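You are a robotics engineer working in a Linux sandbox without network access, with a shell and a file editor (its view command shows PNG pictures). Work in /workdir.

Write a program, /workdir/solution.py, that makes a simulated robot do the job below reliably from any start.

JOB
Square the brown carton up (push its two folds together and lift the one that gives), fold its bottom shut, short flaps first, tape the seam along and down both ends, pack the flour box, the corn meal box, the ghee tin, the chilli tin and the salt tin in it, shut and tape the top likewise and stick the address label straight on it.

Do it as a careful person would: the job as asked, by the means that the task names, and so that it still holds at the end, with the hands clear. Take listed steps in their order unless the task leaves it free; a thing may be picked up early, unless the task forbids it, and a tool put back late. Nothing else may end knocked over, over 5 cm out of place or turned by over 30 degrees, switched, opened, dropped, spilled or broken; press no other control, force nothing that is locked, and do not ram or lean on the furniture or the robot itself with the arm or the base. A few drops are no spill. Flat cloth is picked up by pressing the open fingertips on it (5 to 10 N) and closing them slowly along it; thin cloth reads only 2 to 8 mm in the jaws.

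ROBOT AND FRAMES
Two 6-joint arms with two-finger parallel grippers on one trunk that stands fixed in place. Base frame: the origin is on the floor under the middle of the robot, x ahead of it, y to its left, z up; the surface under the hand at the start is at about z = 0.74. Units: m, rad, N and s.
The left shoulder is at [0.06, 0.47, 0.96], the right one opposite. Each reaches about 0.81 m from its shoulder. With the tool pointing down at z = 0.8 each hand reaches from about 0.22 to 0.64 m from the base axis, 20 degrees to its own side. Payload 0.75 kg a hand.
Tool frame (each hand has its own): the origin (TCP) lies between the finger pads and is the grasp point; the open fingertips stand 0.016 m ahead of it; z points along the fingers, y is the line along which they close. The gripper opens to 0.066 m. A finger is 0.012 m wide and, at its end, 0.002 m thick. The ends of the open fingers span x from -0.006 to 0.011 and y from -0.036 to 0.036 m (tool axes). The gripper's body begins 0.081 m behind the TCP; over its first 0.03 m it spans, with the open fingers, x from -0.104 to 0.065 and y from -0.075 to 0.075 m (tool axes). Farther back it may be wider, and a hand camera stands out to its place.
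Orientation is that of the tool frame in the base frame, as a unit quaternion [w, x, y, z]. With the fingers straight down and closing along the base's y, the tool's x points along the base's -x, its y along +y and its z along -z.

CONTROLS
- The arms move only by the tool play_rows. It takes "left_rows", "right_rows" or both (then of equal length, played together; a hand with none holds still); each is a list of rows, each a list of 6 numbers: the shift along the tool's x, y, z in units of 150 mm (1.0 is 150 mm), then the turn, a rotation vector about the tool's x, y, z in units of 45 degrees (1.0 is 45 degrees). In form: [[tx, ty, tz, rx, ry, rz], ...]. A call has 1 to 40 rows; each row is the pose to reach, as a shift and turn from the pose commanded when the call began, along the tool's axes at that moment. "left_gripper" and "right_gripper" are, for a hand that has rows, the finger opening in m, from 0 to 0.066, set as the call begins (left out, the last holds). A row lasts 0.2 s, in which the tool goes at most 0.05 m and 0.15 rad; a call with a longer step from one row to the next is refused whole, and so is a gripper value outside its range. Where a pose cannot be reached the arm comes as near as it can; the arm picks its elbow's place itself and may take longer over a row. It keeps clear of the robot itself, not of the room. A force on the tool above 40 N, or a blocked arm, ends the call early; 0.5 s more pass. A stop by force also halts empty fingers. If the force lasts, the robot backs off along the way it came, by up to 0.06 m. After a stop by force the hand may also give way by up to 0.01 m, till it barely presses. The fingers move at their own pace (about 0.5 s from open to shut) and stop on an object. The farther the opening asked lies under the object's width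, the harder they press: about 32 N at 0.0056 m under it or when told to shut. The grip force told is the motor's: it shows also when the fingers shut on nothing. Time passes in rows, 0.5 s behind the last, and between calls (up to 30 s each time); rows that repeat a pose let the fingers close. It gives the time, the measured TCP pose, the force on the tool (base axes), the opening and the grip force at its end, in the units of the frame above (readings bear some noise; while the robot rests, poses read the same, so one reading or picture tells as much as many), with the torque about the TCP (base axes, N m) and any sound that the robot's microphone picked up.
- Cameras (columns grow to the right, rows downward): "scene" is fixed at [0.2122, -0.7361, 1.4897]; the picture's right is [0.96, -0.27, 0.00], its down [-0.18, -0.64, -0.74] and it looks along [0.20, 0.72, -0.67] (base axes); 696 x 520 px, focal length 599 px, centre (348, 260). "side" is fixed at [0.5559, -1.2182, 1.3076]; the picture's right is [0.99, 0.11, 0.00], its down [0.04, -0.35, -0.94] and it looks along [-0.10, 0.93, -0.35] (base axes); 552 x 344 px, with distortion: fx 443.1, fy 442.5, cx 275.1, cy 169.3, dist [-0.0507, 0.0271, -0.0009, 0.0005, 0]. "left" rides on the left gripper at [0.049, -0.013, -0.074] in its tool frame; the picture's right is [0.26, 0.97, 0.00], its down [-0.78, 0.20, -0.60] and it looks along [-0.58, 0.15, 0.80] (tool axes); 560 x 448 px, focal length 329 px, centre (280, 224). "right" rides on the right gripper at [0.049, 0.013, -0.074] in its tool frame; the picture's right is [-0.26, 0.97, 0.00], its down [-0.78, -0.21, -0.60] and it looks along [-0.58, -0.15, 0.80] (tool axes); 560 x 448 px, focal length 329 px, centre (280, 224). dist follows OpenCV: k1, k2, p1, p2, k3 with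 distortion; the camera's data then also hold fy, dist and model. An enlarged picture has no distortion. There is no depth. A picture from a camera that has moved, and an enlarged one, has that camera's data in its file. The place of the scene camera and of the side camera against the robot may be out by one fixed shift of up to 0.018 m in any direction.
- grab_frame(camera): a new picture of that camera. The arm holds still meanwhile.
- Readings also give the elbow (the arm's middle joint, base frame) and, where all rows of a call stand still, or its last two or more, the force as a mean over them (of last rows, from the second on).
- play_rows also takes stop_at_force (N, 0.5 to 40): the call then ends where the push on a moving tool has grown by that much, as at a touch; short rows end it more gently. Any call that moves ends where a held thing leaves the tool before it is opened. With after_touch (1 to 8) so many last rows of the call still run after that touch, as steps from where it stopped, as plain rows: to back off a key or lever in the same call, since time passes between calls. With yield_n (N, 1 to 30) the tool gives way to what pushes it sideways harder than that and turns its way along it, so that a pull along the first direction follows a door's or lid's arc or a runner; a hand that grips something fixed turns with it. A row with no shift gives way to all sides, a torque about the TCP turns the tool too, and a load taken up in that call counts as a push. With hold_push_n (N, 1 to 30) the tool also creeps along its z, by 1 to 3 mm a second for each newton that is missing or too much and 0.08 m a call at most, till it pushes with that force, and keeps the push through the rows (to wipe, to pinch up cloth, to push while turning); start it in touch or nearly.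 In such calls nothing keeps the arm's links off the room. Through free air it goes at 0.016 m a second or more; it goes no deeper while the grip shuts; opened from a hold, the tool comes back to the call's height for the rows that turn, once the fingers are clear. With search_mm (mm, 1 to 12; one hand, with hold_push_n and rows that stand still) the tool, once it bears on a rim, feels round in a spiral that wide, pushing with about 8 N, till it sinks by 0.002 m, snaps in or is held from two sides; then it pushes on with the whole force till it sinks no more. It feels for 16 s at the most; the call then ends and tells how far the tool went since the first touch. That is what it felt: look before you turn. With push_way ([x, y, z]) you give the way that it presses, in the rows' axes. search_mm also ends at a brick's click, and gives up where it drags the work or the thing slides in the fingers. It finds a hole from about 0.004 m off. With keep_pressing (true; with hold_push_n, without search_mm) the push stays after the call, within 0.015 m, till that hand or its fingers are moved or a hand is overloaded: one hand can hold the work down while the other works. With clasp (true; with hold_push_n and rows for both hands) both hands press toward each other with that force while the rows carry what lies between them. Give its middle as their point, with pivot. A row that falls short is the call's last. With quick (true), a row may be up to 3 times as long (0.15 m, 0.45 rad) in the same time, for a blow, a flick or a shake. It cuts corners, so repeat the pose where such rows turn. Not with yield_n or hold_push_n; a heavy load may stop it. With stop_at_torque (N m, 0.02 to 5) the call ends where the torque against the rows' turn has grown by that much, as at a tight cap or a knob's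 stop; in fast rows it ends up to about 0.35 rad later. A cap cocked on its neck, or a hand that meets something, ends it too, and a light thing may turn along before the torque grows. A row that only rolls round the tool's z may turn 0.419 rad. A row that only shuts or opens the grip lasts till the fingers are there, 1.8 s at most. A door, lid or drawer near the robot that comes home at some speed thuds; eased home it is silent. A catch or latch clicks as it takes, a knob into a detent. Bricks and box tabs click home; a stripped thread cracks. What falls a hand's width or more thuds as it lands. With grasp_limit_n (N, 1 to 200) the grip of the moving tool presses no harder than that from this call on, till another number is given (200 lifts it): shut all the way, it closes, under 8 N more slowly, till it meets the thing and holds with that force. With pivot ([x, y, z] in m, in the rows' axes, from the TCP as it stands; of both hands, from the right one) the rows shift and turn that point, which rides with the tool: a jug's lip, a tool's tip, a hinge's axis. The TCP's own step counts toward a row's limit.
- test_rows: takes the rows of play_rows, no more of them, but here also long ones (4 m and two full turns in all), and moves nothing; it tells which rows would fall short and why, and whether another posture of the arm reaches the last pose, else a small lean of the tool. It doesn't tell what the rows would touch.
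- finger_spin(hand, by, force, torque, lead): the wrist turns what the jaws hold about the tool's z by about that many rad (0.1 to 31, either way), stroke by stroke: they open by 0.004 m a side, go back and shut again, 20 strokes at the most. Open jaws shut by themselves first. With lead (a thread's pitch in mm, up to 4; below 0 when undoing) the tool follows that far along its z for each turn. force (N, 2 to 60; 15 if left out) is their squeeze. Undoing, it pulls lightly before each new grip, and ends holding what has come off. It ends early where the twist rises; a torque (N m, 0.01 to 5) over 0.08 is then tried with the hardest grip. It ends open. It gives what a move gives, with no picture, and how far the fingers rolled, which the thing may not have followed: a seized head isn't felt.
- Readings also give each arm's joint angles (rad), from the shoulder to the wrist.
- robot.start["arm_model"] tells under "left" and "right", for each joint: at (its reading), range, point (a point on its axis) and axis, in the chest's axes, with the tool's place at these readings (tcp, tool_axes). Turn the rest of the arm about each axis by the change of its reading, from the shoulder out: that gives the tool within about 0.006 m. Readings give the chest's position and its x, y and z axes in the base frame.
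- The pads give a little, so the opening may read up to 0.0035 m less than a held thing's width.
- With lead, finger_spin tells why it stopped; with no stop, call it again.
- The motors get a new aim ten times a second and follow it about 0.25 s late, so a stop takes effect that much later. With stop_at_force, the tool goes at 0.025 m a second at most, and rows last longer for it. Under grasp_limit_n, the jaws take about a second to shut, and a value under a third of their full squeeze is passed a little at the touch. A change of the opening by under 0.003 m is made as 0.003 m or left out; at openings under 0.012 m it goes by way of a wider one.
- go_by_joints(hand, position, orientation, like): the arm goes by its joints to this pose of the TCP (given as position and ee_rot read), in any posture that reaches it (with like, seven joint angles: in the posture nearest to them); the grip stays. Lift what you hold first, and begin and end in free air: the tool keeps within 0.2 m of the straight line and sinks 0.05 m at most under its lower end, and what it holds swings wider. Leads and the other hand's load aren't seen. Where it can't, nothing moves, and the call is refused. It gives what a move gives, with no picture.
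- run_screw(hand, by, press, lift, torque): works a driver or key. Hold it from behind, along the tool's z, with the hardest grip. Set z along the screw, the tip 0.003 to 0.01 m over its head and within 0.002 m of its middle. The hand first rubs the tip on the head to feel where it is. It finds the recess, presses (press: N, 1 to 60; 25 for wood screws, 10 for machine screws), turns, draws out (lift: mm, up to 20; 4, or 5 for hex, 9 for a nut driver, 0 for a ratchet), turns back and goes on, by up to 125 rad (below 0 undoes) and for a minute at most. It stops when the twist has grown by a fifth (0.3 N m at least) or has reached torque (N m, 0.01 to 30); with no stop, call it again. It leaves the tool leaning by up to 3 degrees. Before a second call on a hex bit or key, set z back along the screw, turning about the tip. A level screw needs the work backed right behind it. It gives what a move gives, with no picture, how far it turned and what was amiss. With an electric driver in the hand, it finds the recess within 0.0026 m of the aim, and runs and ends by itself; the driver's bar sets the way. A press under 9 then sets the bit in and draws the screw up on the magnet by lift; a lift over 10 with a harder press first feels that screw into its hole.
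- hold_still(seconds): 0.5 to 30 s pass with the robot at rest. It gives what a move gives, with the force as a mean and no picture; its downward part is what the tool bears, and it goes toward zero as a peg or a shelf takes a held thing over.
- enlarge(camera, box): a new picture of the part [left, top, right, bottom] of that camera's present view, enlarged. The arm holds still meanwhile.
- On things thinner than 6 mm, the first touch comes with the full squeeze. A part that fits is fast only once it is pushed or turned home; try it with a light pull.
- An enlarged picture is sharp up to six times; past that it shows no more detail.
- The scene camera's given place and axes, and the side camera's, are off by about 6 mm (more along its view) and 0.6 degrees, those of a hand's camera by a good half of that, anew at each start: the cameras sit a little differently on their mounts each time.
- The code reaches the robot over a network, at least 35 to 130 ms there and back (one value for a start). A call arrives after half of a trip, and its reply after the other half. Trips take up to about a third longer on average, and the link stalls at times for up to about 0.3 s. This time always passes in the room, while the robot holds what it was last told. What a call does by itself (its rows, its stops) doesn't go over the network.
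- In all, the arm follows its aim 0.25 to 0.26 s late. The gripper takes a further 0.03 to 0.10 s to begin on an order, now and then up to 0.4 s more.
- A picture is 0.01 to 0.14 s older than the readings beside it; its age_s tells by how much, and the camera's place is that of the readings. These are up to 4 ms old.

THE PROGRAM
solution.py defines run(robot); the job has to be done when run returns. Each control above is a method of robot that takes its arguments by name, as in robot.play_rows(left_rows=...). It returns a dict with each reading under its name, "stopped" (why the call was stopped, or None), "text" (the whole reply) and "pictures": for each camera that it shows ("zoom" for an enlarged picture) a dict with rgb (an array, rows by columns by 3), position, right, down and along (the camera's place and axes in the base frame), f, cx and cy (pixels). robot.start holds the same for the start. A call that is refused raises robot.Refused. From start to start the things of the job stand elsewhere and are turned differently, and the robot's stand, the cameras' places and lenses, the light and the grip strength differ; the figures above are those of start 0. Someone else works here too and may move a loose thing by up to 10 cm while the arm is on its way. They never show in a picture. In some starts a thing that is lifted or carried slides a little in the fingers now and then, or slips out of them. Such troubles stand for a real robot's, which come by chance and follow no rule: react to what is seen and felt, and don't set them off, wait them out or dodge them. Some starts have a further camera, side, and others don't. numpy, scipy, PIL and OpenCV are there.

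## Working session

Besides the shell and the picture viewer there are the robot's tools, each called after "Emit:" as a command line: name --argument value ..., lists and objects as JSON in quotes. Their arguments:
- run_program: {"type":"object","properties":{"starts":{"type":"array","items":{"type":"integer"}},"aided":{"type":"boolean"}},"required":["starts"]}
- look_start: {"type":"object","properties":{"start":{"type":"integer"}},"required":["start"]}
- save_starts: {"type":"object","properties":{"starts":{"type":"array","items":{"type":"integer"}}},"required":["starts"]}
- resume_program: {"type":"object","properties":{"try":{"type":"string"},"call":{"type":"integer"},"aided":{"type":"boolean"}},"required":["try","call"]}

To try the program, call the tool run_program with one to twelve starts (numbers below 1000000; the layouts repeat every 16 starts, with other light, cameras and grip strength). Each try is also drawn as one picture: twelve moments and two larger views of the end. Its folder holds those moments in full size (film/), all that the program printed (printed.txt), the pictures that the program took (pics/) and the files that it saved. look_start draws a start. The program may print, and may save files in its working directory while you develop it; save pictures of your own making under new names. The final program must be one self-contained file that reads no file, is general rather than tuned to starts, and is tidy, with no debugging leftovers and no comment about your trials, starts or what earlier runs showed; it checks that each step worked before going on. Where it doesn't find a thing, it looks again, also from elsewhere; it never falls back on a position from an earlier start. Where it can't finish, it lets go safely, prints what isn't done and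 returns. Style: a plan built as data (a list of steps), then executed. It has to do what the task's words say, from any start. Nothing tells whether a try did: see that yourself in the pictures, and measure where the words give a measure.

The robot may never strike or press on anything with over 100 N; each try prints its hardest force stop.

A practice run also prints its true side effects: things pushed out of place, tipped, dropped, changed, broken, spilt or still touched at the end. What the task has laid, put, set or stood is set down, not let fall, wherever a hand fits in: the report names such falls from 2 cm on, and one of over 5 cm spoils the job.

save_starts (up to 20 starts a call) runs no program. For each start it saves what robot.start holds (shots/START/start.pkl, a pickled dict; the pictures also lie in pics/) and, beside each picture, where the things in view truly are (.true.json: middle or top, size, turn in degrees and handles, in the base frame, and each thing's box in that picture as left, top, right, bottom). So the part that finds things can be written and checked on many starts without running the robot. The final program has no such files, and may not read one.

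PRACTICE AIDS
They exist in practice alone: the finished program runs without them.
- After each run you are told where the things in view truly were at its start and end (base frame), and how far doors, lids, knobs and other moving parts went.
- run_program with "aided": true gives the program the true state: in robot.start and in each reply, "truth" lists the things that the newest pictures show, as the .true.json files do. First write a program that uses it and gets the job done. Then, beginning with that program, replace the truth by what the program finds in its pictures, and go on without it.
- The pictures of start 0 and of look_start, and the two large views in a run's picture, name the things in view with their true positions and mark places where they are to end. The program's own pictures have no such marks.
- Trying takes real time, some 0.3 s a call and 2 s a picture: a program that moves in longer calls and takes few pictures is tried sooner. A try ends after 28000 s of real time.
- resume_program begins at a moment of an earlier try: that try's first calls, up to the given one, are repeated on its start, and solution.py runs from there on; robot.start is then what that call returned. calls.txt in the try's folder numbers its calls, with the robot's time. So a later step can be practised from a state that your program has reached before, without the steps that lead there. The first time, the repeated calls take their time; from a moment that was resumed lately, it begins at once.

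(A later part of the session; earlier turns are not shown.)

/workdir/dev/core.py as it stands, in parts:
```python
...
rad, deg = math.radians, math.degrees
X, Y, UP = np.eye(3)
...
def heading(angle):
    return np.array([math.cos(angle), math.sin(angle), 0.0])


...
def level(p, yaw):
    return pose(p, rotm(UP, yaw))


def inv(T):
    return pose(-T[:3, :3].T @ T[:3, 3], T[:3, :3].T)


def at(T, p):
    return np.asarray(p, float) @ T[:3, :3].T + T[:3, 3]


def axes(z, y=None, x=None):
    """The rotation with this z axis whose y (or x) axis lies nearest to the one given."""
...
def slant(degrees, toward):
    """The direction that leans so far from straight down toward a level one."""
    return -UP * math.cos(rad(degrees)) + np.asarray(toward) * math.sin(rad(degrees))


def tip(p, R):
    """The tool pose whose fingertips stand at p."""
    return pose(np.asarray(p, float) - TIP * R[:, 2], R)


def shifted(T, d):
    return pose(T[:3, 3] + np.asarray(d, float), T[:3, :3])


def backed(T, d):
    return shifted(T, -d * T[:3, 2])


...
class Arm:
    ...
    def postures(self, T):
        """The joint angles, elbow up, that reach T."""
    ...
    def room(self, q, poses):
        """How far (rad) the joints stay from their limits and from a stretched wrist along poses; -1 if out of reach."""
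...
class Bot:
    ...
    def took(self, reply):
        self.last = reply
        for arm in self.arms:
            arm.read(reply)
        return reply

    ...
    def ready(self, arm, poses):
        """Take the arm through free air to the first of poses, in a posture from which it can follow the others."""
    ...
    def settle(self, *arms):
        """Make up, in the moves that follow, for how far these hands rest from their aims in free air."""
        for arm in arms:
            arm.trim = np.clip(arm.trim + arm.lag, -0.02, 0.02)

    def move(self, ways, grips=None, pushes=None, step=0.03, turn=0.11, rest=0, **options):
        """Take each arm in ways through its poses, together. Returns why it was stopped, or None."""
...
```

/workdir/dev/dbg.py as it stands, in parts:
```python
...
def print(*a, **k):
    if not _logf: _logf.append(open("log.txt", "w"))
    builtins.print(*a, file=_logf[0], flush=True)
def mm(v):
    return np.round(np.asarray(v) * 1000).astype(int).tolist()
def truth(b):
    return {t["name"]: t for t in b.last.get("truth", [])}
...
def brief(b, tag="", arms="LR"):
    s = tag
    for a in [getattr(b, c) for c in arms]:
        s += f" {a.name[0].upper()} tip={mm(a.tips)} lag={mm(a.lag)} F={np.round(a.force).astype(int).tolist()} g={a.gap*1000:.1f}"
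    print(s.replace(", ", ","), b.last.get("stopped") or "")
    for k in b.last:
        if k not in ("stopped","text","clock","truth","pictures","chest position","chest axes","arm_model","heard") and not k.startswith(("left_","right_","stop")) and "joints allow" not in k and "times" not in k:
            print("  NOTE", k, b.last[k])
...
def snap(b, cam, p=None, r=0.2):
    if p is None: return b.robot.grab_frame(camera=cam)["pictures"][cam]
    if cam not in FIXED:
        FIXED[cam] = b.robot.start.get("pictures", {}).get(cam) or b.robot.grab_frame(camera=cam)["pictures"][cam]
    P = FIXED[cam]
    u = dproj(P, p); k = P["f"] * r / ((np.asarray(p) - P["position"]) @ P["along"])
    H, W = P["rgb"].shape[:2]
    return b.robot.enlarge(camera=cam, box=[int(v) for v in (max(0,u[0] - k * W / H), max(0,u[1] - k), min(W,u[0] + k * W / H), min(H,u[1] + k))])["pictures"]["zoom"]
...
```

```bash
cd /workdir/dev; cat dbg.py s1.py s2.py s3.py
```

```text
# ---------------------------------------------------------------- development aids
import builtins, traceback, pickle, json, time
np.set_printoptions(precision=4, suppress=True, linewidth=200)
_logf = []
def print(*a, **k):
    if not _logf: _logf.append(open("log.txt", "w"))
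    builtins.print(*a, file=_logf[0], flush=True)
def mm(v):
    return np.round(np.asarray(v) * 1000).astype(int).tolist()
def truth(b):
    return {t["name"]: t for t in b.last.get("truth", [])}
def state(b, tag=""):
    T = truth(b); out = []
    for n, t in T.items():
        if n == "brown carton": out.append(f"C{mm(t['centre'])} y{t['yaw']:.0f} t{t['tilt']}")
        elif "carton" in n and "now" in t:
            w = n.split()[2:]
            if w[0] == "back" and w[1] == "wall": continue
            out.append((w[0][0].upper() + ("" if w[1] == "wall" else w[1][0])) + f"={t['now']:.0f}")
        elif "tape" in n and "gun" not in n: out.append(str(t))
    print("   ", tag, " ".join(sorted(out)))
    return T
def wall(b):
    T = truth(b); w = [T[n]["now"] for n in ("brown carton left wall", "brown carton right wall") if n in T]
    return w[0] if w else None
def brief(b, tag="", arms="LR"):
    s = tag
    for a in [getattr(b, c) for c in arms]:
        s += f" {a.name[0].upper()} tip={mm(a.tips)} lag={mm(a.lag)} F={np.round(a.force).astype(int).tolist()} g={a.gap*1000:.1f}"
    print(s.replace(", ", ","), b.last.get("stopped") or "")
    for k in b.last:
        if k not in ("stopped","text","clock","truth","pictures","chest position","chest axes","arm_model","heard") and not k.startswith(("left_","right_","stop")) and "joints allow" not in k and "times" not in k:
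            print("  NOTE", k, b.last[k])
def ok(a, Ts, q=None):
    q = a.q if q is None else q
    bad = []
    for i, T in enumerate([Ts] if isinstance(Ts, np.ndarray) else Ts):
        q, e = a.ik(T, q)
        if e > 1e-3: bad.append((i, round(e, 3)))
    if bad: print("UNREACH", a.name, bad, np.round(q, 2))
    return q
FIXED = {}
def dproj(P, p):
    d = np.asarray(p) - P["position"]
    return np.stack([P["cx"] + P["f"] * (d @ P["right"]) / (d @ P["along"]), P["cy"] + P["f"] * (d @ P["down"]) / (d @ P["along"])], -1)
def snap(b, cam, p=None, r=0.2):
    if p is None: return b.robot.grab_frame(camera=cam)["pictures"][cam]
    if cam not in FIXED:
        FIXED[cam] = b.robot.start.get("pictures", {}).get(cam) or b.robot.grab_frame(camera=cam)["pictures"][cam]
    P = FIXED[cam]
    u = dproj(P, p); k = P["f"] * r / ((np.asarray(p) - P["position"]) @ P["along"])
    H, W = P["rgb"].shape[:2]
    return b.robot.enlarge(camera=cam, box=[int(v) for v in (max(0,u[0] - k * W / H), max(0,u[1] - k), min(W,u[0] + k * W / H), min(H,u[1] + k))])["pictures"]["zoom"]
def both(b, p, r=0.2):
    snap(b, "scene", p, r); snap(b, "side", p, r)
def sync(b):
    for a in b.arms: b.swing(a, a.T.copy())
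def tframe(b):
    c = truth(b)["brown carton"]; o = np.array(c["centre"]); o[2] = TABLE
    ex = heading(rad(c["yaw"]))
    return o, ex, np.cross(UP, ex)
def run(robot):
    if "arm_model" not in robot.start:
        robot.start["arm_model"] = ARM_MODEL
    b = Bot(robot)
    b.memo = {}
    import glob
    if globals().get("RESUME"):
        f = open(glob.glob(f"/workdir/runs/{RESUME:03d}_*/states.pkl")[0], "rb"); S = []
        while True:
            try: S.append(pickle.load(f))
            except EOFError: break
        c, arms, b.memo = min(S, key=lambda s: abs(s[0] - robot.start["clock"]))
        print("resumed at", c, robot.start["clock"])
        for a, d in zip(b.arms, arms): a.__dict__.update(d); a.read(robot.start)
    out = open("states.pkl", "wb")
    def keep(fn):
        def g(*a, **k):
            r = fn(*a, **k)
            pickle.dump((b.last["clock"], [x.__dict__ for x in b.arms], b.memo), out); out.flush()
            return r
        return g
    b.move, b.swing = keep(b.move), keep(b.swing)
    took = b.took
    def took2(r):
        if r.get("heard"): print("      heard", r["heard"], r["clock"])
        if r.get("stopped"): print("      STOPPED", r["stopped"][:90], r["clock"])
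        return took(r)
    b.took = took2
    try:
        main(b)
    except Exception:
        print(traceback.format_exc()); builtins.print("EXC", traceback.format_exc()[-300:])
ARM_MODEL = {'left': {'at': [0.33563, -0.41207, 0.0, 1.99997, -0.00122, 1.56748, 0.33441], 'range': [[-3.05433, 3.05433], [-1.81514, 1.22173], [0.0, 0.0], [0.03491, 3.10669], [-3.05433, 3.05433], [-1.8326, 2.19911], [-3.05433, 3.05433]], 'point': [[0.06, 0.47, -0.048], [0.06, 0.47, 0.0], [0.06, 0.47, 0.0], [-0.0019, 0.4916, 0.2987], [0.1869, 0.4257, 0.2953], [0.2813, 0.3928, 0.2936], [0.28, 0.3934, 0.1889]], 'axis': [[0.0, 0.0, -1.0], [0.3294, 0.9442, 0.0], [0.0, 0.0, 0.0], [0.3294, 0.9442, 0.0], [-0.9441, 0.3293, 0.0172], [0.3294, 0.9442, 0.0012], [0.0128, -0.0057, 0.9999]], 'slides': [False, False, False, False, False, False, False], 'tcp': [0.2788, 0.3939, 0.0939], 'tool_axes': [[-0.9999, 0.0005, 0.012], [0.0006, 1.0, 0.0057], [-0.012, 0.0057, -0.9999]]}, 'right': {'at': [1.16867, 0.96377, 0.0, 0.3927, 0.00157, 1.80415, 1.16501], 'range': [[-3.05433, 3.05433], [-1.81514, 1.22173], [0.0, 0.0], [0.03491, 3.10669], [-3.05433, 3.05433], [-1.8326, 2.19911], [-3.05433, 3.05433]], 'point': [[0.06, -0.47, -0.0481], [0.06, -0.47, 0.0], [0.06, -0.47, 0.0], [0.1697, -0.212, 0.1222], [0.2462, -0.0322, 0.1647], [0.2845, 0.0578, 0.186], [0.2836, 0.056, 0.0813]], 'axis': [[0.0, 0.0, 1.0], [-0.9202, 0.3914, 0.0], [0.0, 0.0, 0.0], [-0.9202, 0.3914, 0.0], [0.3825, 0.8992, 0.2126], [-0.9203, 0.3911, 0.0015], [-0.0088, -0.0169, -0.9998]], 'slides': [False, False, False, False, False, False, False], 'tcp': [0.2828, 0.0544, -0.0137], 'tool_axes': [[-1.0, -0.003, 0.0081], [-0.0032, 0.9999, -0.0169], [-0.008, -0.0169, -0.9998]]}}
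CAM = {"left": pose([0.049, -0.013, -0.074], axes([-0.58, 0.15, 0.80], x=[0.26, 0.97, 0])),
       "right": pose([0.049, 0.013, -0.074], axes([-0.58, -0.15, 0.80], x=[-0.26, 0.97, 0]))}
def look_pose(name, eye, target, down):
    z = unit(np.array(target, float) - eye)
    return pose(eye, axes(z, y=down)) @ inv(CAM[name])

def rep(b, tag, o):
    L, R = b.L, b.R
    c = truth(b).get("brown carton")
    print(tag, "th", wall(b), "C", c and (mm(c["centre"]), c["yaw"], c["tilt"]), "tips", mm(L.tips - o), mm(R.tips - o), "lag", mm(L.lag), mm(R.lag), "F", round(np.linalg.norm(L.force)), round(np.linalg.norm(R.force)), b.last["stopped"] or "")

def open_up(b):
    o, ex, ey = tframe(b); L, R = b.L, b.R
    left = lambda d, z=0.003, t=14: tip(o + (-0.110 + d) * ex + z * UP, axes(slant(t, ex), x=-ex))
    right = lambda d, z=0.003, t=24: tip(o + (0.260 - d) * ex + z * UP, axes(slant(t, -ex), x=ex))
    b.move({L: [left(-0.012, 0.09), left(-0.012, 0.04)], R: [right(-0.012, 0.09), right(-0.012, 0.04)]}, grips={L: 0.04, R: 0.04})
    b.move({L: left(-0.012), R: right(-0.012)}, step=0.015)
    b.move({L: left(0), R: right(0)}, pushes={L: 5 * ex, R: -5 * ex - 2 * UP}, step=0.008)
    z = 0.012
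    for f in (9, 11, 13, 15, 18):
        d = (o + 0.26 * ex - R.tips) @ ex
        z += np.clip(0.024 - (R.tips[2] - TABLE), 0, 0.012)
        b.move({L: left(0), R: right(d, z)}, pushes={L: f * ex, R: -f * ex}, step=0.008); rep(b, f"f{f}", o)
        if wall(b) > 6: break
    else:
        return False
    adv = lambda th: 0.15 * (1 - math.cos(rad(min(th, 90)))) * np.interp(th, [25, 60], [0, 1]) * 0.95
    arc = lambda th: right(0.15 * (1 - math.cos(rad(th))) + 0.002 - adv(th), 0.15 * math.sin(rad(th)) - np.interp(th, [25, 90], [0.004, 0.020]), np.interp(th, [25, 70], [24, 36]))
    for ths, f in (([25], 10), ([35, 45], 5), ([58, 70, 80, 92], 4)):
        b.move({L: [left(adv(th), np.interp(th, [25, 35, 88], [0.004, 0.008, 0.016]), np.interp(th, [35, 88], [14, 48])) for th in ths], R: [arc(th) for th in ths]}, pushes={L: f * ex, R: -f * ex}, step=0.01); rep(b, f"to{ths[-1]}", o)
    w = 0.05
    def straddle(p, u, t):
        """lower fingertip at p, the other one along u from it"""
        u = unit(u); z = slant(t, -ex)
        return tip(p + w / 2 * u, axes(z - u * (z @ u), y=u))
    def corner(th):
        a = rad(th); d = math.cos(a) * ex + math.sin(a) * UP
        E = o + (0.105 + adv(90)) * ex + 0.0036 * UP + 0.15 * d + 0.0036 * (math.sin(a) * ex + UP) + 0.004 * UP
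        t = np.interp(th, [100, 150], [36, 15])
        u = math.sin(rad(t)) * UP - math.cos(rad(t)) * ex
        return straddle(E - w * math.sin(rad(t)) / math.sin(a) * d, u, t), d
    p = at(R.aim, [0, 0, TIP]) + 0.02 * ey
    print("y axis", R.aim[:3, 1], ey)
    sgn = np.sign(R.aim[:3, 1] @ -ey)
    fix = (lambda T: T) if sgn > 0 else (lambda T: T @ pose([0, 0, 0], rotm(UP, math.pi)))
    b.move({R: [fix(straddle(p, u, 36)) for u in (-ey + 0.3 * UP + 0.05 * ex, -ey + 1.0 * UP, -0.5 * ey + 0.75 * UP - 0.5 * ex, 0.68 * UP - 0.75 * ex)]}, grips={R: w}, pushes={R: -4 * ex}, step=0.008, turn=0.08); rep(b, "rolled", o)
    o2 = o + 0.02 * ey
    cor = lambda th: shifted(fix(corner(th)[0]), 0.02 * ey)
    b.move({R: cor(94)}, pushes={R: -4 * ex - 8 * UP}, rest=1); rep(b, "press", o)
    b.move({L: [shifted(L.aim, -0.03 * ex + 0.04 * UP), shifted(L.aim, -0.14 * ex + 0.2 * UP)]}); rep(b, "left off", o)
    if wall(b) < 80: return False
    top = 137
    b.move({R: [cor(th) for th in np.linspace(94, top, 6)]}, pushes={R: -3 * corner(top)[1] - 4 * UP}, step=0.008); rep(b, f"top{top}", o)
    b.took(b.robot.hold_still(seconds=8))
    b.move({R: [cor(th) for th in np.linspace(top, 94, 6)]}, pushes={R: -3 * UP}, step=0.008); rep(b, "back", o)
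    b.move({R: [shifted(R.aim, 0.04 * ex + 0.012 * UP), shifted(R.aim, 0.07 * ex + 0.07 * UP)]}, step=0.012); rep(b, "free", o)
    return True

def clasp_turn(b, c, u, goal, goal_u, angle, lift, swing=-25, spot=(0, 0.02), tilt=32):
    """c: middle between the short walls; u: level axis toward the left wall; turn about u by angle"""
    L, R = b.L, b.R
    def hands(C, d):
        out = {}
        for arm in b.arms:
            s = arm.side
            T = tip([0, s * (0.112 + d), 0], axes(slant(90 - tilt, -s * Y), x=-UP))
            out[arm] = C @ shifted(swung(T, np.zeros(3), Y, rad(swing)), [spot[0], 0, spot[1]])
        return out
    def frame(p, v, a):
        return pose(p, np.column_stack([np.cross(v, UP), v, UP]) @ rotm(Y, a))
    C0 = frame(c, u, 0)
    path = [frame(c + (goal - c) * s + (lift - (c + (goal - c) * s)[2]) * k * UP, unit(u + (goal_u - u) * s), angle * s) for s, k in ((0, 0.5), (0.15, 0.85), (0.35, 1), (0.6, 1), (0.85, 1), (1, 0.7), (1, 0))]
    far = hands(C0, 0.035)
    for arm in b.arms: b.ready(arm, [shifted(far[arm], 0.12 * UP), far[arm]] + [hands(C, 0)[arm] for C in path])
    b.move(far, grips={L: 0.042, R: 0.042}); rep(b, "beside", c)
    P = {L: -6 * u, R: 6 * u}
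    b.move(hands(C0, 0.0), pushes=P, step=0.01); rep(b, "clasp", c)
    b.move({arm: [hands(C, 0.0)[arm] for C in path[:4]] for arm in b.arms}, pushes=P, step=0.015, turn=0.08); rep(b, "half", c)
    both(b, c + 0.08 * UP, 0.25)
    P = {L: -6 * goal_u, R: 6 * goal_u}
    b.move({arm: [hands(C, 0.0)[arm] for C in path[4:]] for arm in b.arms}, pushes=P, step=0.012, turn=0.08); rep(b, "down", c)
    b.move(hands(path[-1], 0.015), step=0.006); rep(b, "loose", c)
    far = hands(path[-1], 0.05)
    b.move({arm: [far[arm], shifted(far[arm], 0.08 * UP + arm.side * 0.03 * goal_u)] for arm in b.arms}); rep(b, "off", c)

def true_box(b):
    t = truth(b)["brown carton inside"]
    return np.array([t["top"][0], t["top"][1], TABLE]), rad(t["yaw"])
def box_frame(b, near):
    c, yaw = true_box(b)
    return level(c, near + wrap(yaw - near, math.pi))
def carry(b, B, goal, rim):
    """B: x along the seam; the left hand takes the long flap on its -y side"""
    L = b.L
    H = tip([0, -0.077, rim + 0.077 - 0.03], axes(slant(35, -X), y=-Y))
    path = [shifted(blend(B, goal, s), 0.012 * UP) @ H for s in (0, 0.25, 0.5, 0.75, 1)]
    over = shifted(B @ H, 0.06 * UP)
    b.ready(L, [over, B @ H] + path)
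    b.move({L: B @ H}, grips={L: 0.05}, step=0.02)
    b.move({}, grips={L: 0}, rest=3); brief(b, "pinch", "L"); state(b)
    b.move({L: path}, step=0.02); brief(b, "carried", "L"); state(b)
    b.move({L: goal @ H}, step=0.01)
    b.move({}, grips={L: 0.03}, rest=2)
    b.move({L: shifted(goal @ H, 0.06 * UP)}); state(b, "set")
def fold_long(b, B, rim):
    def flap(arm, a, r, t, off=0.005):
        s = -arm.side; a = rad(a)
        d = math.cos(a) * UP - s * math.sin(a) * Y; n = math.sin(a) * UP + s * math.cos(a) * Y
        return B @ tip(rim * UP + s * 0.075 * Y + r * d + off * n, axes(slant(t, -s * Y), x=s * Y))
    R_ = lambda a: np.interp(a, [0, 30, 90], [0.064, 0.064, 0.05])
    for arm in b.arms: b.ready(arm, [shifted(flap(arm, 0, 0.06, 50, 0.035), 0.05 * UP)] + [flap(arm, a, R_(a), 50) for a in (0, 45, 90)])
    b.move({arm: flap(arm, 0, 0.064, 50, 0.03) for arm in b.arms}, grips={b.L: 0.05, b.R: 0.05})
    f = {arm: 0.0 for arm in b.arms}
    for a, more in ((0, 1), (8, 4), (16, 1), (25, 0), (35, 0), (48, 0), (62, 0), (76, 0), (90, 0)):
        n = {arm: B[:3, :3] @ (arm.side * math.cos(rad(a)) * Y - math.sin(rad(a)) * UP) for arm in b.arms}
        b.move({arm: flap(arm, a, R_(a), 50) for arm in b.arms}, pushes={arm: (f[arm] + more) * n[arm] for arm in b.arms}, step=0.012)
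        for arm in b.arms: f[arm] = np.clip(f[arm] + more + 0.8 * (arm.lag @ n[arm]) / arm.give(n[arm]), 0, 14)
        brief(b, f"{a} f={f[b.L]:.1f} {f[b.R]:.1f}"); state(b)
    b.move({}, pushes={arm: -8 * UP for arm in b.arms}, rest=3); brief(b); state(b, "90")
    both(b, at(B, rim * UP), 0.18)
    b.move({arm: [flap(arm, 60, 0.05, 50), flap(arm, 30, 0.06, 50, 0.02), shifted(flap(arm, 0, 0.06, 50, 0.035), 0.05 * UP)] for arm in b.arms}, step=0.02); state(b, "off")
ROLLER = np.array([0.141, -0.050, 0.0])
def gun_at(B, s, z, phi):
    phi = rad(phi)
    x = -math.cos(phi) * UP - math.sin(phi) * X
    y = -math.cos(phi) * X + math.sin(phi) * UP
    R = np.column_stack([x, y, np.cross(x, y)])
    return B @ pose(np.array([s, 0, z]) - R @ ROLLER, R)
def grip_on_gun(be, x):
    return tip([x, -0.0167, -0.026], axes(slant(be, X), y=-Y))
def gun_in_hand(b, H):
    T = truth(b).get("red tape gun")
    if T is None: print("   gun unseen"); return
    G = b.R.T @ inv(H)
    d = G[:3, :3].T @ (np.array(T["centre"]) - G[:3, 3]); e = G[:3, :3].T @ (np.array(T["handles"][0]) - at(G, [-0.0937, -0.0167, 0]))
    print("   gun off: centre", mm(d), "handle", mm(e), "tilt", T["tilt"], "expected", round(deg(math.acos(G[2, 2]))), "gap", b.R.gap)
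def take_gun(b, G, then):
    R = b.R
    T = G @ grip_on_gun(30, -0.040)
    b.ready(R, [shifted(T, 0.2 * UP), backed(T, 0.05), T])
    b.move({R: backed(T, 0.05)}, grips={R: 0.05}); b.move({R: T}, step=0.01); brief(b, "at", "R")
    b.move({}, grips={R: 0}, rest=5); brief(b, "shut", "R"); gun_in_hand(b, grip_on_gun(30, -0.040))
    true_grip(b)
    hold_gun(R, grip_on_gun(46, -0.038))
    b.move({R: shifted(T, 0.28 * UP)}); brief(b, "lift", "R"); true_grip(b)
    print("room", R.room(R.q_aim, then))

def true_grip(b):
    """tool pose in the gun's frame, from the truth"""
    T = truth(b)["red tape gun"]; Ti = inv(b.R.T)
    c, h = at(Ti, T["centre"]), at(Ti, T["handles"][0])
    d = unit(c - h); y = -Y
    x = unit(d - y * (d @ y)); lean = math.asin(d @ y) - math.atan2(0.0167, 0.0937)
    R = np.column_stack([x, y, np.cross(x, y)]) @ rotm(UP, lean)
    H = inv(pose(c, R))
    print("   grip: tips", mm(at(H, [0, 0, TIP])), "beta", round(deg(math.asin(H[0, 2])), 1), "lean", round(deg(lean), 1), "gap", b.R.gap)
    return H

def hold_gun(R, H):
    R.hold(4.0, at(inv(H), [0.025, 0, -0.004]), at(inv(H), ROLLER))
def frames(b, tag):
    T = truth(b); c = T.get("brown carton"); i = T.get("brown carton inside")
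    print(tag, c and (mm(c["centre"]), c["yaw"], c["tilt"]), i and (mm(i["top"]), i["yaw"]), "L", mm(b.L.lag), "R", mm(b.R.lag), "gap", b.L.gap, b.R.gap)
def state(b, tag=""):
    T = truth(b); out = []
    for n, t in T.items():
        if n == "brown carton": out.append(f"C{mm(t['centre'])} y{t['yaw']:.0f} t{t['tilt']}")
        elif "top flap" in n: out.append(n.split()[2][0].upper() + f"t={t['now']:.0f}")
    print("   ", tag, " ".join(sorted(out)))
def splay(b, B, rim, upto):
    def flap(arm, a, r, t, off=0.004):
        s = -arm.side; a = rad(a)
        d = math.cos(a) * UP + s * math.sin(a) * Y; n = math.sin(a) * UP - s * math.cos(a) * Y
        return B @ tip(rim * UP + s * 0.075 * Y + r * d + off * n, axes(slant(t, -s * Y), x=s * Y))
    t = 38
    off = lambda a: 0.004 + max(0, 0.017 * math.tan(rad(t - a)))
    for arm in b.arms: b.ready(arm, [shifted(flap(arm, 0, 0.06, t, 0.03), 0.06 * UP)] + [flap(arm, a, 0.06, t) for a in (0, 45, 90)])
    b.move({arm: flap(arm, 0, 0.06, t, 0.028) for arm in b.arms}, grips={b.L: 0.05, b.R: 0.05})
    f = {arm: 0.0 for arm in b.arms}
    for a, more in ((0, 1), (8, 3), (16, 1), (25, 0), (35, 0), (48, 0), (62, 0), (76, 0), (90, 0), (105, 0)):
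        if a > upto: break
        n = {arm: B[:3, :3] @ (-arm.side * math.cos(rad(max(a, t))) * Y - math.sin(rad(max(a, t))) * UP) for arm in b.arms}
        b.move({arm: flap(arm, a, 0.06, t, off(a)) for arm in b.arms}, pushes={arm: (f[arm] + more) * n[arm] for arm in b.arms}, step=0.012)
        for arm in b.arms: f[arm] = np.clip(f[arm] + more + 0.8 * (arm.lag @ n[arm]) / arm.give(n[arm]), 0, 14)
        print(f"{a} f={f[b.L]:.1f} {f[b.R]:.1f}", mm(b.L.lag), mm(b.R.lag)); state(b)
    both(b, at(B, rim * UP), 0.2)
    b.move({arm: [flap(arm, 60, 0.06, t), flap(arm, 30, 0.06, t, 0.02), shifted(flap(arm, 20, 0.06, t, 0.02), 0.08 * UP)] for arm in b.arms}, step=0.02); state(b, "off")
def follow(b, stages, pose_of, normal_of, most=14):
    f = {arm: 0.0 for arm in b.arms}
    for a, more in stages:
        n = {arm: normal_of(arm, a) for arm in b.arms}
        b.move({arm: pose_of(arm, a) for arm in b.arms}, pushes={arm: (f[arm] + more) * n[arm] for arm in b.arms}, step=0.012)
        if b.last["stopped"]: break
        for arm in b.arms: f[arm] = np.clip(f[arm] + more + 0.8 * (arm.lag @ n[arm]) / arm.give(n[arm]), 0, most)
        print(f"{a} f={f[b.L]:.1f} {f[b.R]:.1f}", mm(b.L.lag), mm(b.R.lag), end=""); state(b)
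def short_top(b, B, rim, upto):
    def flap(arm, a, off=0.005):
        s = arm.side; r = np.interp(a, [0, 90], [0.062, 0.045]); t = rad(a)
        d = math.cos(t) * UP - s * math.sin(t) * X; n = math.sin(t) * UP + s * math.cos(t) * X
        z = slant(np.interp(a, [0, 120], [30, 15]), -X) if s > 0 else unit(slant(20, -Y) + 0.1 * X)
        return B @ tip(rim * UP + s * 0.105 * X + r * d + off * n - 0.01 * Y, axes(z, x=Y if s < 0 else -Y))
    normal = lambda arm, a: B[:3, :3] @ (-arm.side * math.cos(rad(a)) * X - math.sin(rad(a)) * UP)
    for arm in b.arms: b.ready(arm, [shifted(flap(arm, 0, 0.03), 0.06 * UP)] + [flap(arm, a) for a in (0, 45, 90, 125)])
    b.move({arm: flap(arm, 0, 0.025) for arm in b.arms}, grips={b.L: 0, b.R: 0})
    follow(b, [(a, m) for a, m in ((0, 1), (8, 3), (16, 1), (25, 0), (35, 0), (48, 0), (62, 0), (76, 0), (90, 0), (102, 0), (114, 0), (125, 0)) if a <= upto], flap, normal)
    both(b, at(B, rim * UP), 0.2)
    b.move({arm: [flap(arm, 80), flap(arm, 50, 0.015), shifted(flap(arm, 40, 0.02), 0.08 * UP)] for arm in b.arms}, step=0.02); state(b, "off")
def long_top(b, B, rim):
    def flap(arm, a, off=0.005):
        s = -arm.side; t = rad(a); r = np.interp(a, [30, 90], [0.062, 0.05])
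        lean = np.interp(a, [-12, 20, 70], [0, 20, 28])
        if a > 0:
            p = rim * UP + s * 0.075 * Y + r * (math.cos(t) * UP - s * math.sin(t) * Y) + off * (math.sin(t) * UP + s * math.cos(t) * Y)
        else:
            p = (rim + 0.077 * math.cos(t) - 0.016) * UP + s * (0.075 - 0.077 * math.sin(t) + off + 0.003) * Y
        return B @ tip(p - s * 0.032 * X, axes(slant(lean, -s * Y), x=s * Y))
    normal = lambda arm, a: B[:3, :3] @ (arm.side * math.cos(rad(max(a, 0))) * Y - math.sin(rad(max(a, 0))) * UP)
    for arm in b.arms: b.ready(arm, [shifted(flap(arm, -50, 0.025), 0.06 * UP)] + [flap(arm, a) for a in (-50, 0, 45, 90)])
    b.move({arm: flap(arm, -50, 0.025) for arm in b.arms}, grips={b.L: 0.066, b.R: 0.066})
    follow(b, ((-50, 0), (-36, 1), (-22, 1), (-8, 1), (4, 0), (16, 0), (28, 0), (40, 0), (52, 0), (64, 0), (77, 0), (90, 0), (90, 0)), flap, normal)
    both(b, at(B, rim * UP), 0.18)
    b.move({arm: [flap(arm, 60), flap(arm, 30, 0.02), shifted(flap(arm, 20, 0.035), 0.05 * UP)] for arm in b.arms}, step=0.02); state(b, "off")
def true_box(b):
    T = truth(b); g = lambda n: T.get("brown carton" + n)
    if g(""): yaw = rad(g("")["yaw"])
    else:
        a = next(g(n)["axis"] for n in (" back top flap", " front top flap", " back bottom flap", " front bottom flap") if g(n)); yaw = math.atan2(a[1], a[0])
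    for p, q in ((" left wall", " right wall"), ("", " back wall")):
        if g(p) and g(q):
            c = (np.array(g(p)["centre"]) + g(q)["centre"]) / 2; c[2] = TABLE
            return c, yaw
    for p, q in ((" left top flap", " right top flap"), (" front top flap", " back top flap"), (" left bottom flap", " right bottom flap"), (" front bottom flap", " back bottom flap")):
        if g(p) and g(q):
            c = (np.array(g(p)["pivot"]) + g(q)["pivot"]) / 2; c[2] = TABLE
            return c, yaw
    t = g(" inside"); return np.array([t["top"][0], t["top"][1], TABLE]), yaw
```

```bash
cd /workdir/dev; cat s4.py s5.py e37.py
```

```text
def top_hand(arm, kind, a):
    """Outward normal, hinge distance, sideways offset and hand orientation for a top flap at angle a."""
    if kind == "long":
        o = -arm.side * Y
        return o, 0.075, 0.032 * arm.side * X, axes(slant(np.interp(a, [-12, 20, 70], [0, 20, 28]), -o), x=o)
    o = arm.side * X
    if arm.side > 0:
        return o, 0.105, -0.01 * Y, axes(slant(np.interp(a, [-12, 10, 120], [5, 25, 15]), -X), x=-Y)
    return o, 0.105, -0.01 * Y, axes(unit(slant(22, -Y) + 0.1 * X), x=Y)
def on_flap(B, rim, arm, kind, a, off=0.005):
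    o, h, aside, R = top_hand(arm, kind, a); t = rad(a)
    if a > 0:
        r = np.interp(a, [30, 90], [0.062, 0.05 if kind == "long" else 0.045])
        p = rim * UP + h * o + r * (math.cos(t) * UP - math.sin(t) * o) + off * (math.sin(t) * UP + math.cos(t) * o)
    else:
        p = (rim + 0.077 * math.cos(t) - 0.016) * UP + (h - 0.077 * math.sin(t) + off + 0.003) * o
    return B @ tip(p + aside, R)
def in_flap(B, rim, arm, kind, a, off=0.004):
    o, h, aside, R = top_hand(arm, kind, 20); t = rad(a)
    if kind == "long":
        R = axes(slant(25, -o) - 0.15 * X * (arm.side > 0), x=o)
        off += max(0, 0.017 * math.tan(rad(25 + a)))
    r = np.interp(-a, [90, 125], [0.06, 0.055])
    return B @ tip(rim * UP + h * o + r * (math.cos(t) * UP - math.sin(t) * o) - off * (math.sin(t) * UP + math.cos(t) * o) + aside, R)
def splay2(b, B, rim, kind, upto):
    P = lambda arm, a, off=0.004: in_flap(B, rim, arm, kind, a, off)
    def normal(arm, a):
        t = rad(min(a, -25 if kind == "long" else -20)); return B[:3, :3] @ (math.sin(t) * UP + math.cos(t) * top_hand(arm, kind, 0)[0])
    for arm in b.arms: b.ready(arm, [shifted(P(arm, 0, 0.028), 0.06 * UP)] + [P(arm, a) for a in (0, -45, -90, upto)])
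    g = 0.05 if kind == "long" else 0
    b.move({arm: P(arm, 0, 0.028) for arm in b.arms}, grips={b.L: g, b.R: g})
    follow(b, [(-a, m) for a, m in ((0, 1), (8, 3), (16, 1), (25, 0), (35, 0), (48, 0), (62, 0), (76, 0), (90, 0), (102, 0), (114, 0), (125, 0)) if a <= -upto], P, normal)
    b.move({arm: [P(arm, -80), P(arm, -50, 0.015), shifted(P(arm, -40, 0.02), 0.08 * UP)] for arm in b.arms}, step=0.02); state(b, "off")
def item(b, name):
    t = truth(b)[name]
    return level([*t["centre"][:2], TABLE], rad(t["yaw"]))
GOODS = {"flour box": (0.054, 0.042), "corn meal box": (0.054, 0.042), "ghee tin": (0.054, 0.042), "chilli tin": (0.046, 0.036), "salt tin": (0.046, 0.036)}

def pack(b, name, s, y, z, turn, lean):
    L = b.L; w, h = GOODS[name]
    H = tip([0, 0, h - 0.019], axes(slant(lean, -X), x=X))
    def frame():
        I = item(b, name); p = I[:3, 3]
        out = math.atan2(p[1] - 0.47, p[0] - 0.06)
        yaw = math.atan2(I[1, 1], I[0, 1]) if "box" in name else out
        return level(p, out + wrap(yaw - out, math.pi) + math.pi)
    for attempt in range(3):
        I = frame()
        b.ready(L, [shifted(I @ H, 0.10 * UP), I @ H, shifted(I @ H, 0.2 * UP)])
        b.move({L: shifted(I @ H, 0.045 * UP)}, grips={L: 0.066})
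        if apart(I, frame())[0] > 0.004: print("moved"); continue
        b.settle(L)
        b.move({L: I @ H}, step=0.01); brief(b, "at", "L")
        b.move({}, grips={L: 0}, rest=4, grasp_limit_n=15); brief(b, "shut", "L"); print(b.last["left_gripper_force"])
        b.move({L: shifted(I @ H, 0.03 * UP)}, step=0.01)
        if not b.last["stopped"]: b.move({L: shifted(I @ H, 0.2 * UP)})
        brief(b, "up", "L")
        if L.gap > w - 0.005 and not b.last["stopped"]: break
        b.took(b.robot.hold_still(seconds=1)); print(truth(b).get(name))
    t = truth(b).get(name); print(t and (mm(at(inv(L.T @ inv(H)), t["centre"])), t["yaw"], t["tilt"]))
    B = box_frame(b, rad(150))
    goal = B @ level([s, y, z], rad(turn))
    L.trim = np.zeros(3)
    print("room", L.room(L.q_aim, [shifted(goal @ H, 0.2 * UP), goal @ H]))
    b.move({L: [shifted(goal @ H, 0.2 * UP), shifted(goal @ H, (0.12 - z) * UP)]}); b.settle(L)
    b.move({L: shifted(goal @ H, 0.004 * UP)}, step=0.012); brief(b, "in", "L"); state(b)
    t = truth(b).get(name); print(t and (mm(at(inv(B), t["centre"])), round(deg(wrap(rad(t["yaw"]) - math.atan2(B[1, 1], B[0, 1]), math.pi))), t["tilt"]))
    b.move({}, grips={L: L.gap + 0.009}, rest=2)
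    b.move({L: shifted(goal @ H, 0.05 * UP)}, step=0.015); b.move({L: shifted(goal @ H, 0.2 * UP)}); state(b)
    t = truth(b).get(name); print(t and (mm(at(inv(B), t["centre"])), round(deg(wrap(rad(t["yaw"]) - math.atan2(B[1, 1], B[0, 1]), math.pi))), t["tilt"]))
def true_box(b):
    cs, ys = [], []
    for n, t in truth(b).items():
        if "carton" in n and "flap" in n and abs(t["axis"][2]) < 0.3:
            p, a = np.array(t["pivot"]), unit(t["axis"])
            lo = 0.866 if b.memo.get("inverted") else 0.79
            inward = np.cross(a, UP if p[2] > lo else -UP); short = "left" in n or "right" in n
            cs.append(p + (0.105 if short else 0.075) * inward)
            if not short: ys.append(math.atan2(a[1], a[0]))
    if "brown carton" in truth(b): ys = [rad(truth(b)["brown carton"]["yaw"])]
    if not cs or not ys: return b.memo["box"]
    c = np.mean(cs, 0); c[2] = TABLE
    b.memo["box"] = c, ys[0]
    return c, ys[0]
def presser(B, rim, s, z, lean=53, off=20, y=-0.012):
    return B @ tip([s, y, rim + z], axes(slant(lean, -X * math.cos(rad(off)) + Y * math.sin(rad(off))), x=Y * math.cos(rad(off)) + X * math.sin(rad(off))))
def follow(b, stages, pose_of, normal_of, most=14, arms=None, f=None):
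    arms = arms or b.arms
    f = f or {arm: 0.0 for arm in arms}
    for a, more in stages:
        n = {arm: normal_of(arm, a) for arm in arms}
        b.move({arm: pose_of(arm, a) for arm in arms}, pushes={arm: (f[arm] + more) * n[arm] for arm in arms}, step=0.012)
        if b.last["stopped"]: break
        for arm in arms: f[arm] = np.clip(f[arm] + more + 0.8 * (arm.lag @ n[arm]) / arm.give(n[arm]), 0, most)
        print(a, [f"{f[arm]:.1f} {mm(arm.lag)}" for arm in arms], end=""); state(b)
    return f
def shut_top(b):
    L, R = b.L, b.R
    B = box_frame(b, rad(150)); rim = 0.099
    def normal(kind):
        return lambda arm, a: B[:3, :3] @ -(math.cos(rad(max(a, 0))) * top_hand(arm, kind, 0)[0] + math.sin(rad(max(a, 0))) * UP)
    P = lambda arm, a, off=0.005: on_flap(B, rim, arm, "short", a, off)
    for arm in b.arms: b.ready(arm, [shifted(P(arm, -53, 0.025), 0.06 * UP)] + [P(arm, a) for a in (-53, 0, 45, 95)])
    b.move({arm: P(arm, -53, 0.025) for arm in b.arms}, grips={L: 0, R: 0})
    f = follow(b, ((-50, 0), (-36, 1), (-22, 1), (-8, 1), (4, 0), (16, 0), (28, 0), (40, 0), (52, 0), (64, 0), (77, 0), (90, 0), (97, 0)), P, normal("short"))
    follow(b, ((110, 0), (125, 0)), P, normal("short"), arms=[R], f=f)
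    b.took(b.robot.hold_still(seconds=10))
    b.move({arm: [P(arm, 80), P(arm, 50, 0.015), shifted(P(arm, 40, 0.02), 0.08 * UP)] for arm in b.arms}, step=0.02); state(b, "off")
    B = box_frame(b, rad(150))
    Q = lambda arm, a, off=0.005: on_flap(B, 0.1025, arm, "long", a, off)
    b.move({R: shifted(Q(R, -58, 0.03), 0.12 * UP)})
    b.ready(R, [shifted(Q(R, -58, 0.025), 0.06 * UP)] + [Q(R, a) for a in (-58, 0, 45, 90)])
    off = deg(math.atan2(B[1, 0], B[0, 0])) - 146
    H = lambda s, z: presser(B, rim, s, z, 46, off, -0.055)
    b.ready(L, [H(-0.046, 0.1), H(-0.046, 0.04), H(-0.046, -0.02)])
    b.move({L: H(-0.046, 0.052)}); b.settle(L)
    for s, z, f in ((-0.046, 0.025, 2), (-0.046, 0.01, 5), (-0.048, -0.004, 7), (-0.05, -0.010, 9)):
        b.move({L: H(s, z)}, pushes={L: -f * UP}, step=0.01); brief(b, "press", "L"); state(b)
    both(b, at(B, rim * UP), 0.18)
    b.move({R: Q(R, -58, 0.025)}, grips={R: 0.04})
    f = follow(b, ((-50, 0), (-36, 1), (-22, 1), (-8, 1), (4, 0), (14, 0), (24, 0), (33, 0), (42, 0)), Q, normal("long"), arms=[R])
    both(b, at(B, rim * UP), 0.18)
    b.move({L: [shifted(H(-0.05, 0.02), -0.005 * B[:3, 1]), shifted(H(-0.05, 0.12), -0.04 * B[:3, 1])]}, step=0.015); state(b, "left off")
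    follow(b, ((52, 0), (63, 0), (75, 0), (90, 0)), Q, normal("long"), arms=[R], f=f)
    b.move({}, pushes={R: -12 * UP})
    b.ready(L, [shifted(Q(L, -58, 0.025), 0.06 * UP)] + [Q(L, a) for a in (-58, 0, 45, 90)])
    b.move({L: Q(L, -58, 0.025)}, grips={L: 0.04})
    follow(b, ((-50, 0), (-36, 1), (-22, 1), (-8, 1), (4, 0), (16, 0), (28, 0), (40, 0), (52, 0), (64, 0), (77, 0), (90, 0), (90, 0)), Q, normal("long"), arms=[L])
    both(b, at(B, rim * UP), 0.18)
    b.move({arm: [Q(arm, 60), Q(arm, 30, 0.02), shifted(Q(arm, 20, 0.035), 0.05 * UP)] for arm in b.arms}, step=0.02); state(b, "off")

def shift_box(b, B, goal):
    hand = lambda arm, C, d, z=0.065: C @ tip([0, -arm.side * (0.0786 + d), z], axes(slant(30, arm.side * Y), x=-arm.side * Y))
    path = [blend(B, goal, s) for s in (0.33, 0.66, 1)]
    for arm in b.arms: b.ready(arm, [hand(arm, B, 0.035, 0.16), hand(arm, B, 0.02)] + [hand(arm, C, 0) for C in path])
    b.move({arm: hand(arm, B, 0.02) for arm in b.arms}, grips={b.L: 0.066, b.R: 0.066}); b.settle(*b.arms)
    b.move({arm: hand(arm, B, 0.003) for arm in b.arms}, pushes={arm: arm.side * 5 * B[:3, 1] for arm in b.arms}, step=0.01); state(b, "clasp")
    b.move({arm: [hand(arm, C, 0.003) for C in path] for arm in b.arms}, pushes={arm: arm.side * 5 * goal[:3, 1] for arm in b.arms}, step=0.01, turn=0.05); state(b, "there"); brief(b)
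    b.move({arm: hand(arm, goal, 0.02) for arm in b.arms}, step=0.008)
    b.move({arm: hand(arm, goal, 0.035, 0.2) for arm in b.arms}); state(b, "off")
def tape(b, G, top, pn=48):
    L, R = b.L, b.R
    B = box_frame(b, rad(150)); lead = B[:3, 0]
    H = grip_on_gun(46, -0.038)
    then = [gun_at(B, s, top + z, p) @ H for s, z, p in ((-0.15, 0.05, 15), (-0.14, -0.06, 2), (-0.11, 0.02, 15), (0.1, 0.016, 30), (0.12, -0.065, pn))]
    take_gun(b, G, then)
    H = true_grip(b); hold_gun(R, H)
    press = lambda z, s=0.035: B @ tip([s, 0, top + z], axes(slant(20, -X), x=X))
    b.ready(L, [press(0.09), press(0)])
    b.move({L: press(0.065)}, grips={L: 0.066}); b.settle(L)
    b.move({L: press(0.013)}, pushes={L: -8 * UP}, step=0.01); brief(b, "press", "L"); state(b)
    b.move({L: press(0.013)}, grips={L: 0.035}, pushes={L: -8 * UP}, rest=1)
    b.move({L: press(0.004)}, pushes={L: -18 * UP}, step=0.01, rest=1); brief(b, "press", "L"); state(b)
    B = box_frame(b, rad(150)); lead = B[:3, 0]
    def go(pts, push, tag, **k):
        b.move({R: [gun_at(B, s, top + z, phi) @ H for s, z, phi in pts]}, pushes={R: push}, step=k.pop("step", 0.008), **k)
        print(tag, pts[-1], mm(at(inv(B), at(R.T @ inv(H), ROLLER)) - top * UP), b.last["stopped"] or "", end=""); state(b)
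    go([(-0.16, 0.06, 12)], 0 * UP, "over", step=0.03); H = true_grip(b); hold_gun(R, H)
    go([(-0.15, -0.02, 4), (-0.14, -0.055, 2)], 0 * UP, "beside", step=0.02); b.settle(R)
    go([(-0.125, -0.06, 2)], 4 * lead, "wall")
    go([(-0.125, -0.004, 5)], 4 * lead + 2 * UP, "edge")
    go([(-0.125, 0.01, 10), (-0.118, 0.022, 15)], 1 * lead + 3 * UP, "edge")
    go([(-0.105, 0.022, 16), (-0.095, 0.016, 16)], 1 * lead - 3 * UP, "top")
    go([(-0.045, 0.016, 12)], -7 * UP, "top")
    b.move({L: press(0.01)}, rest=1)
    b.move({L: [press(0.03, 0.06), press(0.07, 0.12), shifted(press(0.08, 0.12), -0.16 * B[:3, 1])]}); state(b, "off")
    side = lambda z, s=0.0: B @ tip([s, -0.05, top + z], axes(slant(48, Y), x=-Y))
    b.ready(L, [shifted(side(0.05), -0.04 * B[:3, 1]), side(0)])
    b.move({L: side(0.025)}, grips={L: 0.05})
    b.move({L: side(0.004)}, pushes={L: -14 * UP}, step=0.01); state(b, "side")
    for s, phi in ((0.0, 16), (0.03, 20), (0.06, 24), (0.10, 30)): go([(s, 0.016, phi)], -7 * UP, "top")
    go([(0.115, 0.014, 36), (0.128, 0.010, pn - 6)], -3.5 * UP, "edge")
    go([(0.126, -0.004, pn)], -1 * UP - 2 * lead, "edge")
    go([(0.120, -0.006, pn)], -1 * UP - 6 * lead, "edge")
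    for z in (-0.025, -0.045, -0.065): go([(0.120, z, pn)], -1 * UP - 6 * lead, "wall")
    both(b, at(B, [0.11, 0, top]), 0.15)
    go([(0.14, -0.06, pn)], 0 * UP, "off")
    b.move({R: [shifted(R.aim, 0.13 * B[:3, 1] + 0.02 * UP), shifted(R.aim, 0.2 * B[:3, 1] + 0.15 * UP)]}, step=0.02); state(b, "away")
    b.move({L: side(0.01)}); b.move({L: [side(0.05), shifted(side(0.08), 0.1 * Y)]}); state(b)
    H = true_grip(b); hold_gun(R, H); R.trim = np.zeros(3)
    b.move({R: [shifted(G @ H, 0.25 * UP - 0.03 * Y), shifted(G @ H, 0.04 * UP)]}); b.settle(R)
    b.move({R: shifted(G @ H, 0.002 * UP)}, step=0.008)
    R.hold(None); b.move({R: G @ H}, rest=1)
    b.move({}, grips={R: 0.045}, rest=2)
    b.move({R: [backed(R.aim, 0.06), shifted(backed(R.aim, 0.08), 0.15 * UP)]}); print(truth(b).get("red tape gun"))
RESUME = 68
def lab(b, tag):
    t = truth(b).get("address label")
    brief(b, tag, "R")
    if t: print("    label", mm(t["centre"]), t["yaw"], t["tilt"], t["foot_top_z"], "in hand", mm(at(inv(b.R.T), t["centre"])))
def main(b):
    L, R = b.L, b.R
    b.took(b.robot.hold_still(seconds=0.5))
    b.ready(L, [L.park])
    F = level([0.438, -0.37, 0.815], rad(26))
    H = tip([-0.057 + 0.016, 0, 0], axes(slant(72, X), y=-UP))
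    for k in (1, -1):
        Hk = H @ level([0, 0, 0], (1 - k) * math.pi / 2); print(k, [round(R.room(q, [backed(F @ Hk, 0.05), F @ Hk, shifted(F @ Hk, 0.1 * UP)]), 2) for q in R.postures(backed(F @ Hk, 0.05))], (F @ Hk)[:3, 0])
    b.ready(R, [shifted(backed(F @ H, 0.05), 0.05 * UP), backed(F @ H, 0.05), F @ H])
    b.move({R: shifted(F @ H, -0.04 * F[:3, 0])}, grips={R: 0.03}); b.settle(R)
    b.move({R: F @ H}, step=0.01); lab(b, "at"); snap(b, "right"); snap(b, "side", [0.42, -0.38, 0.82], 0.09)
    b.move({}, grips={R: 0}, rest=4); lab(b, "shut"); snap(b, "side", [0.42, -0.38, 0.82], 0.09)
    b.move({R: shifted(F @ H, 0.02 * UP - 0.01 * F[:3, 0])}, step=0.005); lab(b, "lift"); snap(b, "side", [0.42, -0.38, 0.82], 0.09)
    b.move({R: shifted(F @ H, 0.12 * UP - 0.02 * F[:3, 0])}, step=0.01); lab(b, "up"); snap(b, "side", [0.42, -0.38, 0.92], 0.09); snap(b, "right")
```

```bash
cd /workdir/dev; cat > e38.py <<'EOF'
RESUME = 68
def lab(b, tag):
    t = truth(b).get("address label")
    brief(b, tag, "R")
    if t: print("    label", mm(t["centre"]), t["yaw"], t["tilt"], t["foot_top_z"], "in hand", mm(at(inv(b.R.T), t["centre"])))
def main(b):
    L, R = b.L, b.R
    b.took(b.robot.hold_still(seconds=0.5))
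    b.ready(L, [L.park])
    F = level([0.438, -0.37, 0.815], rad(26))
    d = heading(rad(65))
    H = tip(np.array([-0.048, -0.038, 0]) + 0.017 * d, axes(slant(70, d), y=-UP))
    for k in (1, -1):
        Hk = H @ level([0, 0, 0], (1 - k) * math.pi / 2); print(k, [(round(R.room(q, [backed(F @ Hk, 0.05), F @ Hk, shifted(F @ Hk, 0.1 * UP)]), 2), np.round(q, 1).tolist()) for q in R.postures(backed(F @ Hk, 0.05))], (F @ Hk)[:3, 0])
    b.ready(R, [shifted(backed(F @ H, 0.05), 0.05 * UP), backed(F @ H, 0.05), F @ H])
    b.move({R: shifted(F @ H, -0.04 * F[:3, :3] @ d)}, grips={R: 0.03}); b.settle(R)
    b.move({R: F @ H}, step=0.01); lab(b, "at"); snap(b, "right"); snap(b, "side", [0.42, -0.38, 0.82], 0.09)
    b.move({}, grips={R: 0}, rest=4); lab(b, "shut"); snap(b, "side", [0.42, -0.38, 0.82], 0.09)
    b.move({R: shifted(F @ H, 0.02 * UP - 0.01 * F[:3, 0])}, step=0.005); lab(b, "lift"); snap(b, "side", [0.42, -0.38, 0.82], 0.09)
    b.move({R: shifted(F @ H, 0.12 * UP - 0.02 * F[:3, 0])}, step=0.01); lab(b, "up"); snap(b, "side", [0.42, -0.38, 0.92], 0.09); snap(b, "right")
EOF
./mk.sh core.py dbg.py s1.py s2.py s3.py s4.py s5.py e38.py; cat mk.sh lg mont.py off.py
```

```text
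#!/bin/bash
cd /workdir/dev; cat "$@" > /workdir/solution.py; python3 -m py_compile /workdir/solution.py
#!/bin/bash
d=$(ls -d /workdir/runs/* | tail -${2:-1} | head -1); cut -c1-${1:-220} $d/log.txt
#!/usr/bin/env python3
"""mont.py RUN [-c cols] [-s scale] ids...  -> /tmp/m.png ; ids are picture numbers or ranges a-b, or f (film)"""
import sys, glob, cv2, numpy as np, os
a = sys.argv[1:]
run = a.pop(0)
runs = sorted(glob.glob('/workdir/runs/*'))
d = runs[-1] if run == 'l' else runs[int(run)] if run.startswith('-') else glob.glob(f'/workdir/runs/{int(run):03d}_*')[0]
cols, s, out = 2, 1.0, '/tmp/m.png'
while a and a[0] in ('-c', '-s', '-o'):
    k, v = a.pop(0), a.pop(0)
    if k == '-c': cols = int(v)
    elif k == '-s': s = float(v)
    else: out = v
fs = []
for x in a or ['1-999']:
    if x == 'f': fs += sorted(glob.glob(d + '/film/*.png')); continue
    if not x[0].isdigit(): fs += sorted(glob.glob(d + '/' + x)); continue
    lo, hi = (x.split('-') + [x])[:2] if '-' in x else (x, x)
    for i in range(int(lo), int(hi) + 1):
        fs += sorted(glob.glob(f'{d}/pics/{i:03d}_*.png'))
ims = []
for f in fs:
    im = cv2.imread(f)
    if s != 1: im = cv2.resize(im, None, fx=s, fy=s, interpolation=cv2.INTER_AREA)
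    cv2.putText(im, os.path.basename(f)[:-4], (4, 16), 0, 0.55, (0, 255, 255), 2)
    ims.append(im)
H, W = max(i.shape[0] for i in ims), max(i.shape[1] for i in ims)
M = np.zeros((H * ((len(ims) + cols - 1) // cols), W * min(cols, len(ims)), 3), np.uint8)
for k, im in enumerate(ims):
    M[k // cols * H:k // cols * H + im.shape[0], k % cols * W:k % cols * W + im.shape[1]] = im
cv2.imwrite(out, M); print(d, len(ims), M.shape)
import pickle
exec(open('/workdir/dev/core.py').read())
np.set_printoptions(precision=2, suppress=True, linewidth=200)
st=pickle.load(open('/workdir/shots/8/start.pkl','rb'))
L,R=Arm('left',st),Arm('right',st)
def allik(a,T):
    out=[]
    for q3 in (-2.5,-1.2,0,1.2,2.5):
        for q4 in (-1,1):
            for q5 in (-2,0,2):
                q0=a.q.copy(); q0[2:]=1.3,q3,q4,q5
                q,e=a.ik(T,q0,80)
                if e<1e-3 and not any(np.abs(q-o).max()<0.05 for o in out): out.append(q)
    return out
```

Emit:
resume_program --try "068" --call 413 --aided true

```text
refused: try: one of 068_start8, 069_start8, 070_start8, 071_start8, 072_start8, 073_start8, 074_start8, 075_start8, 076_start8, 077_start8, 078_start8, 079_start8
```

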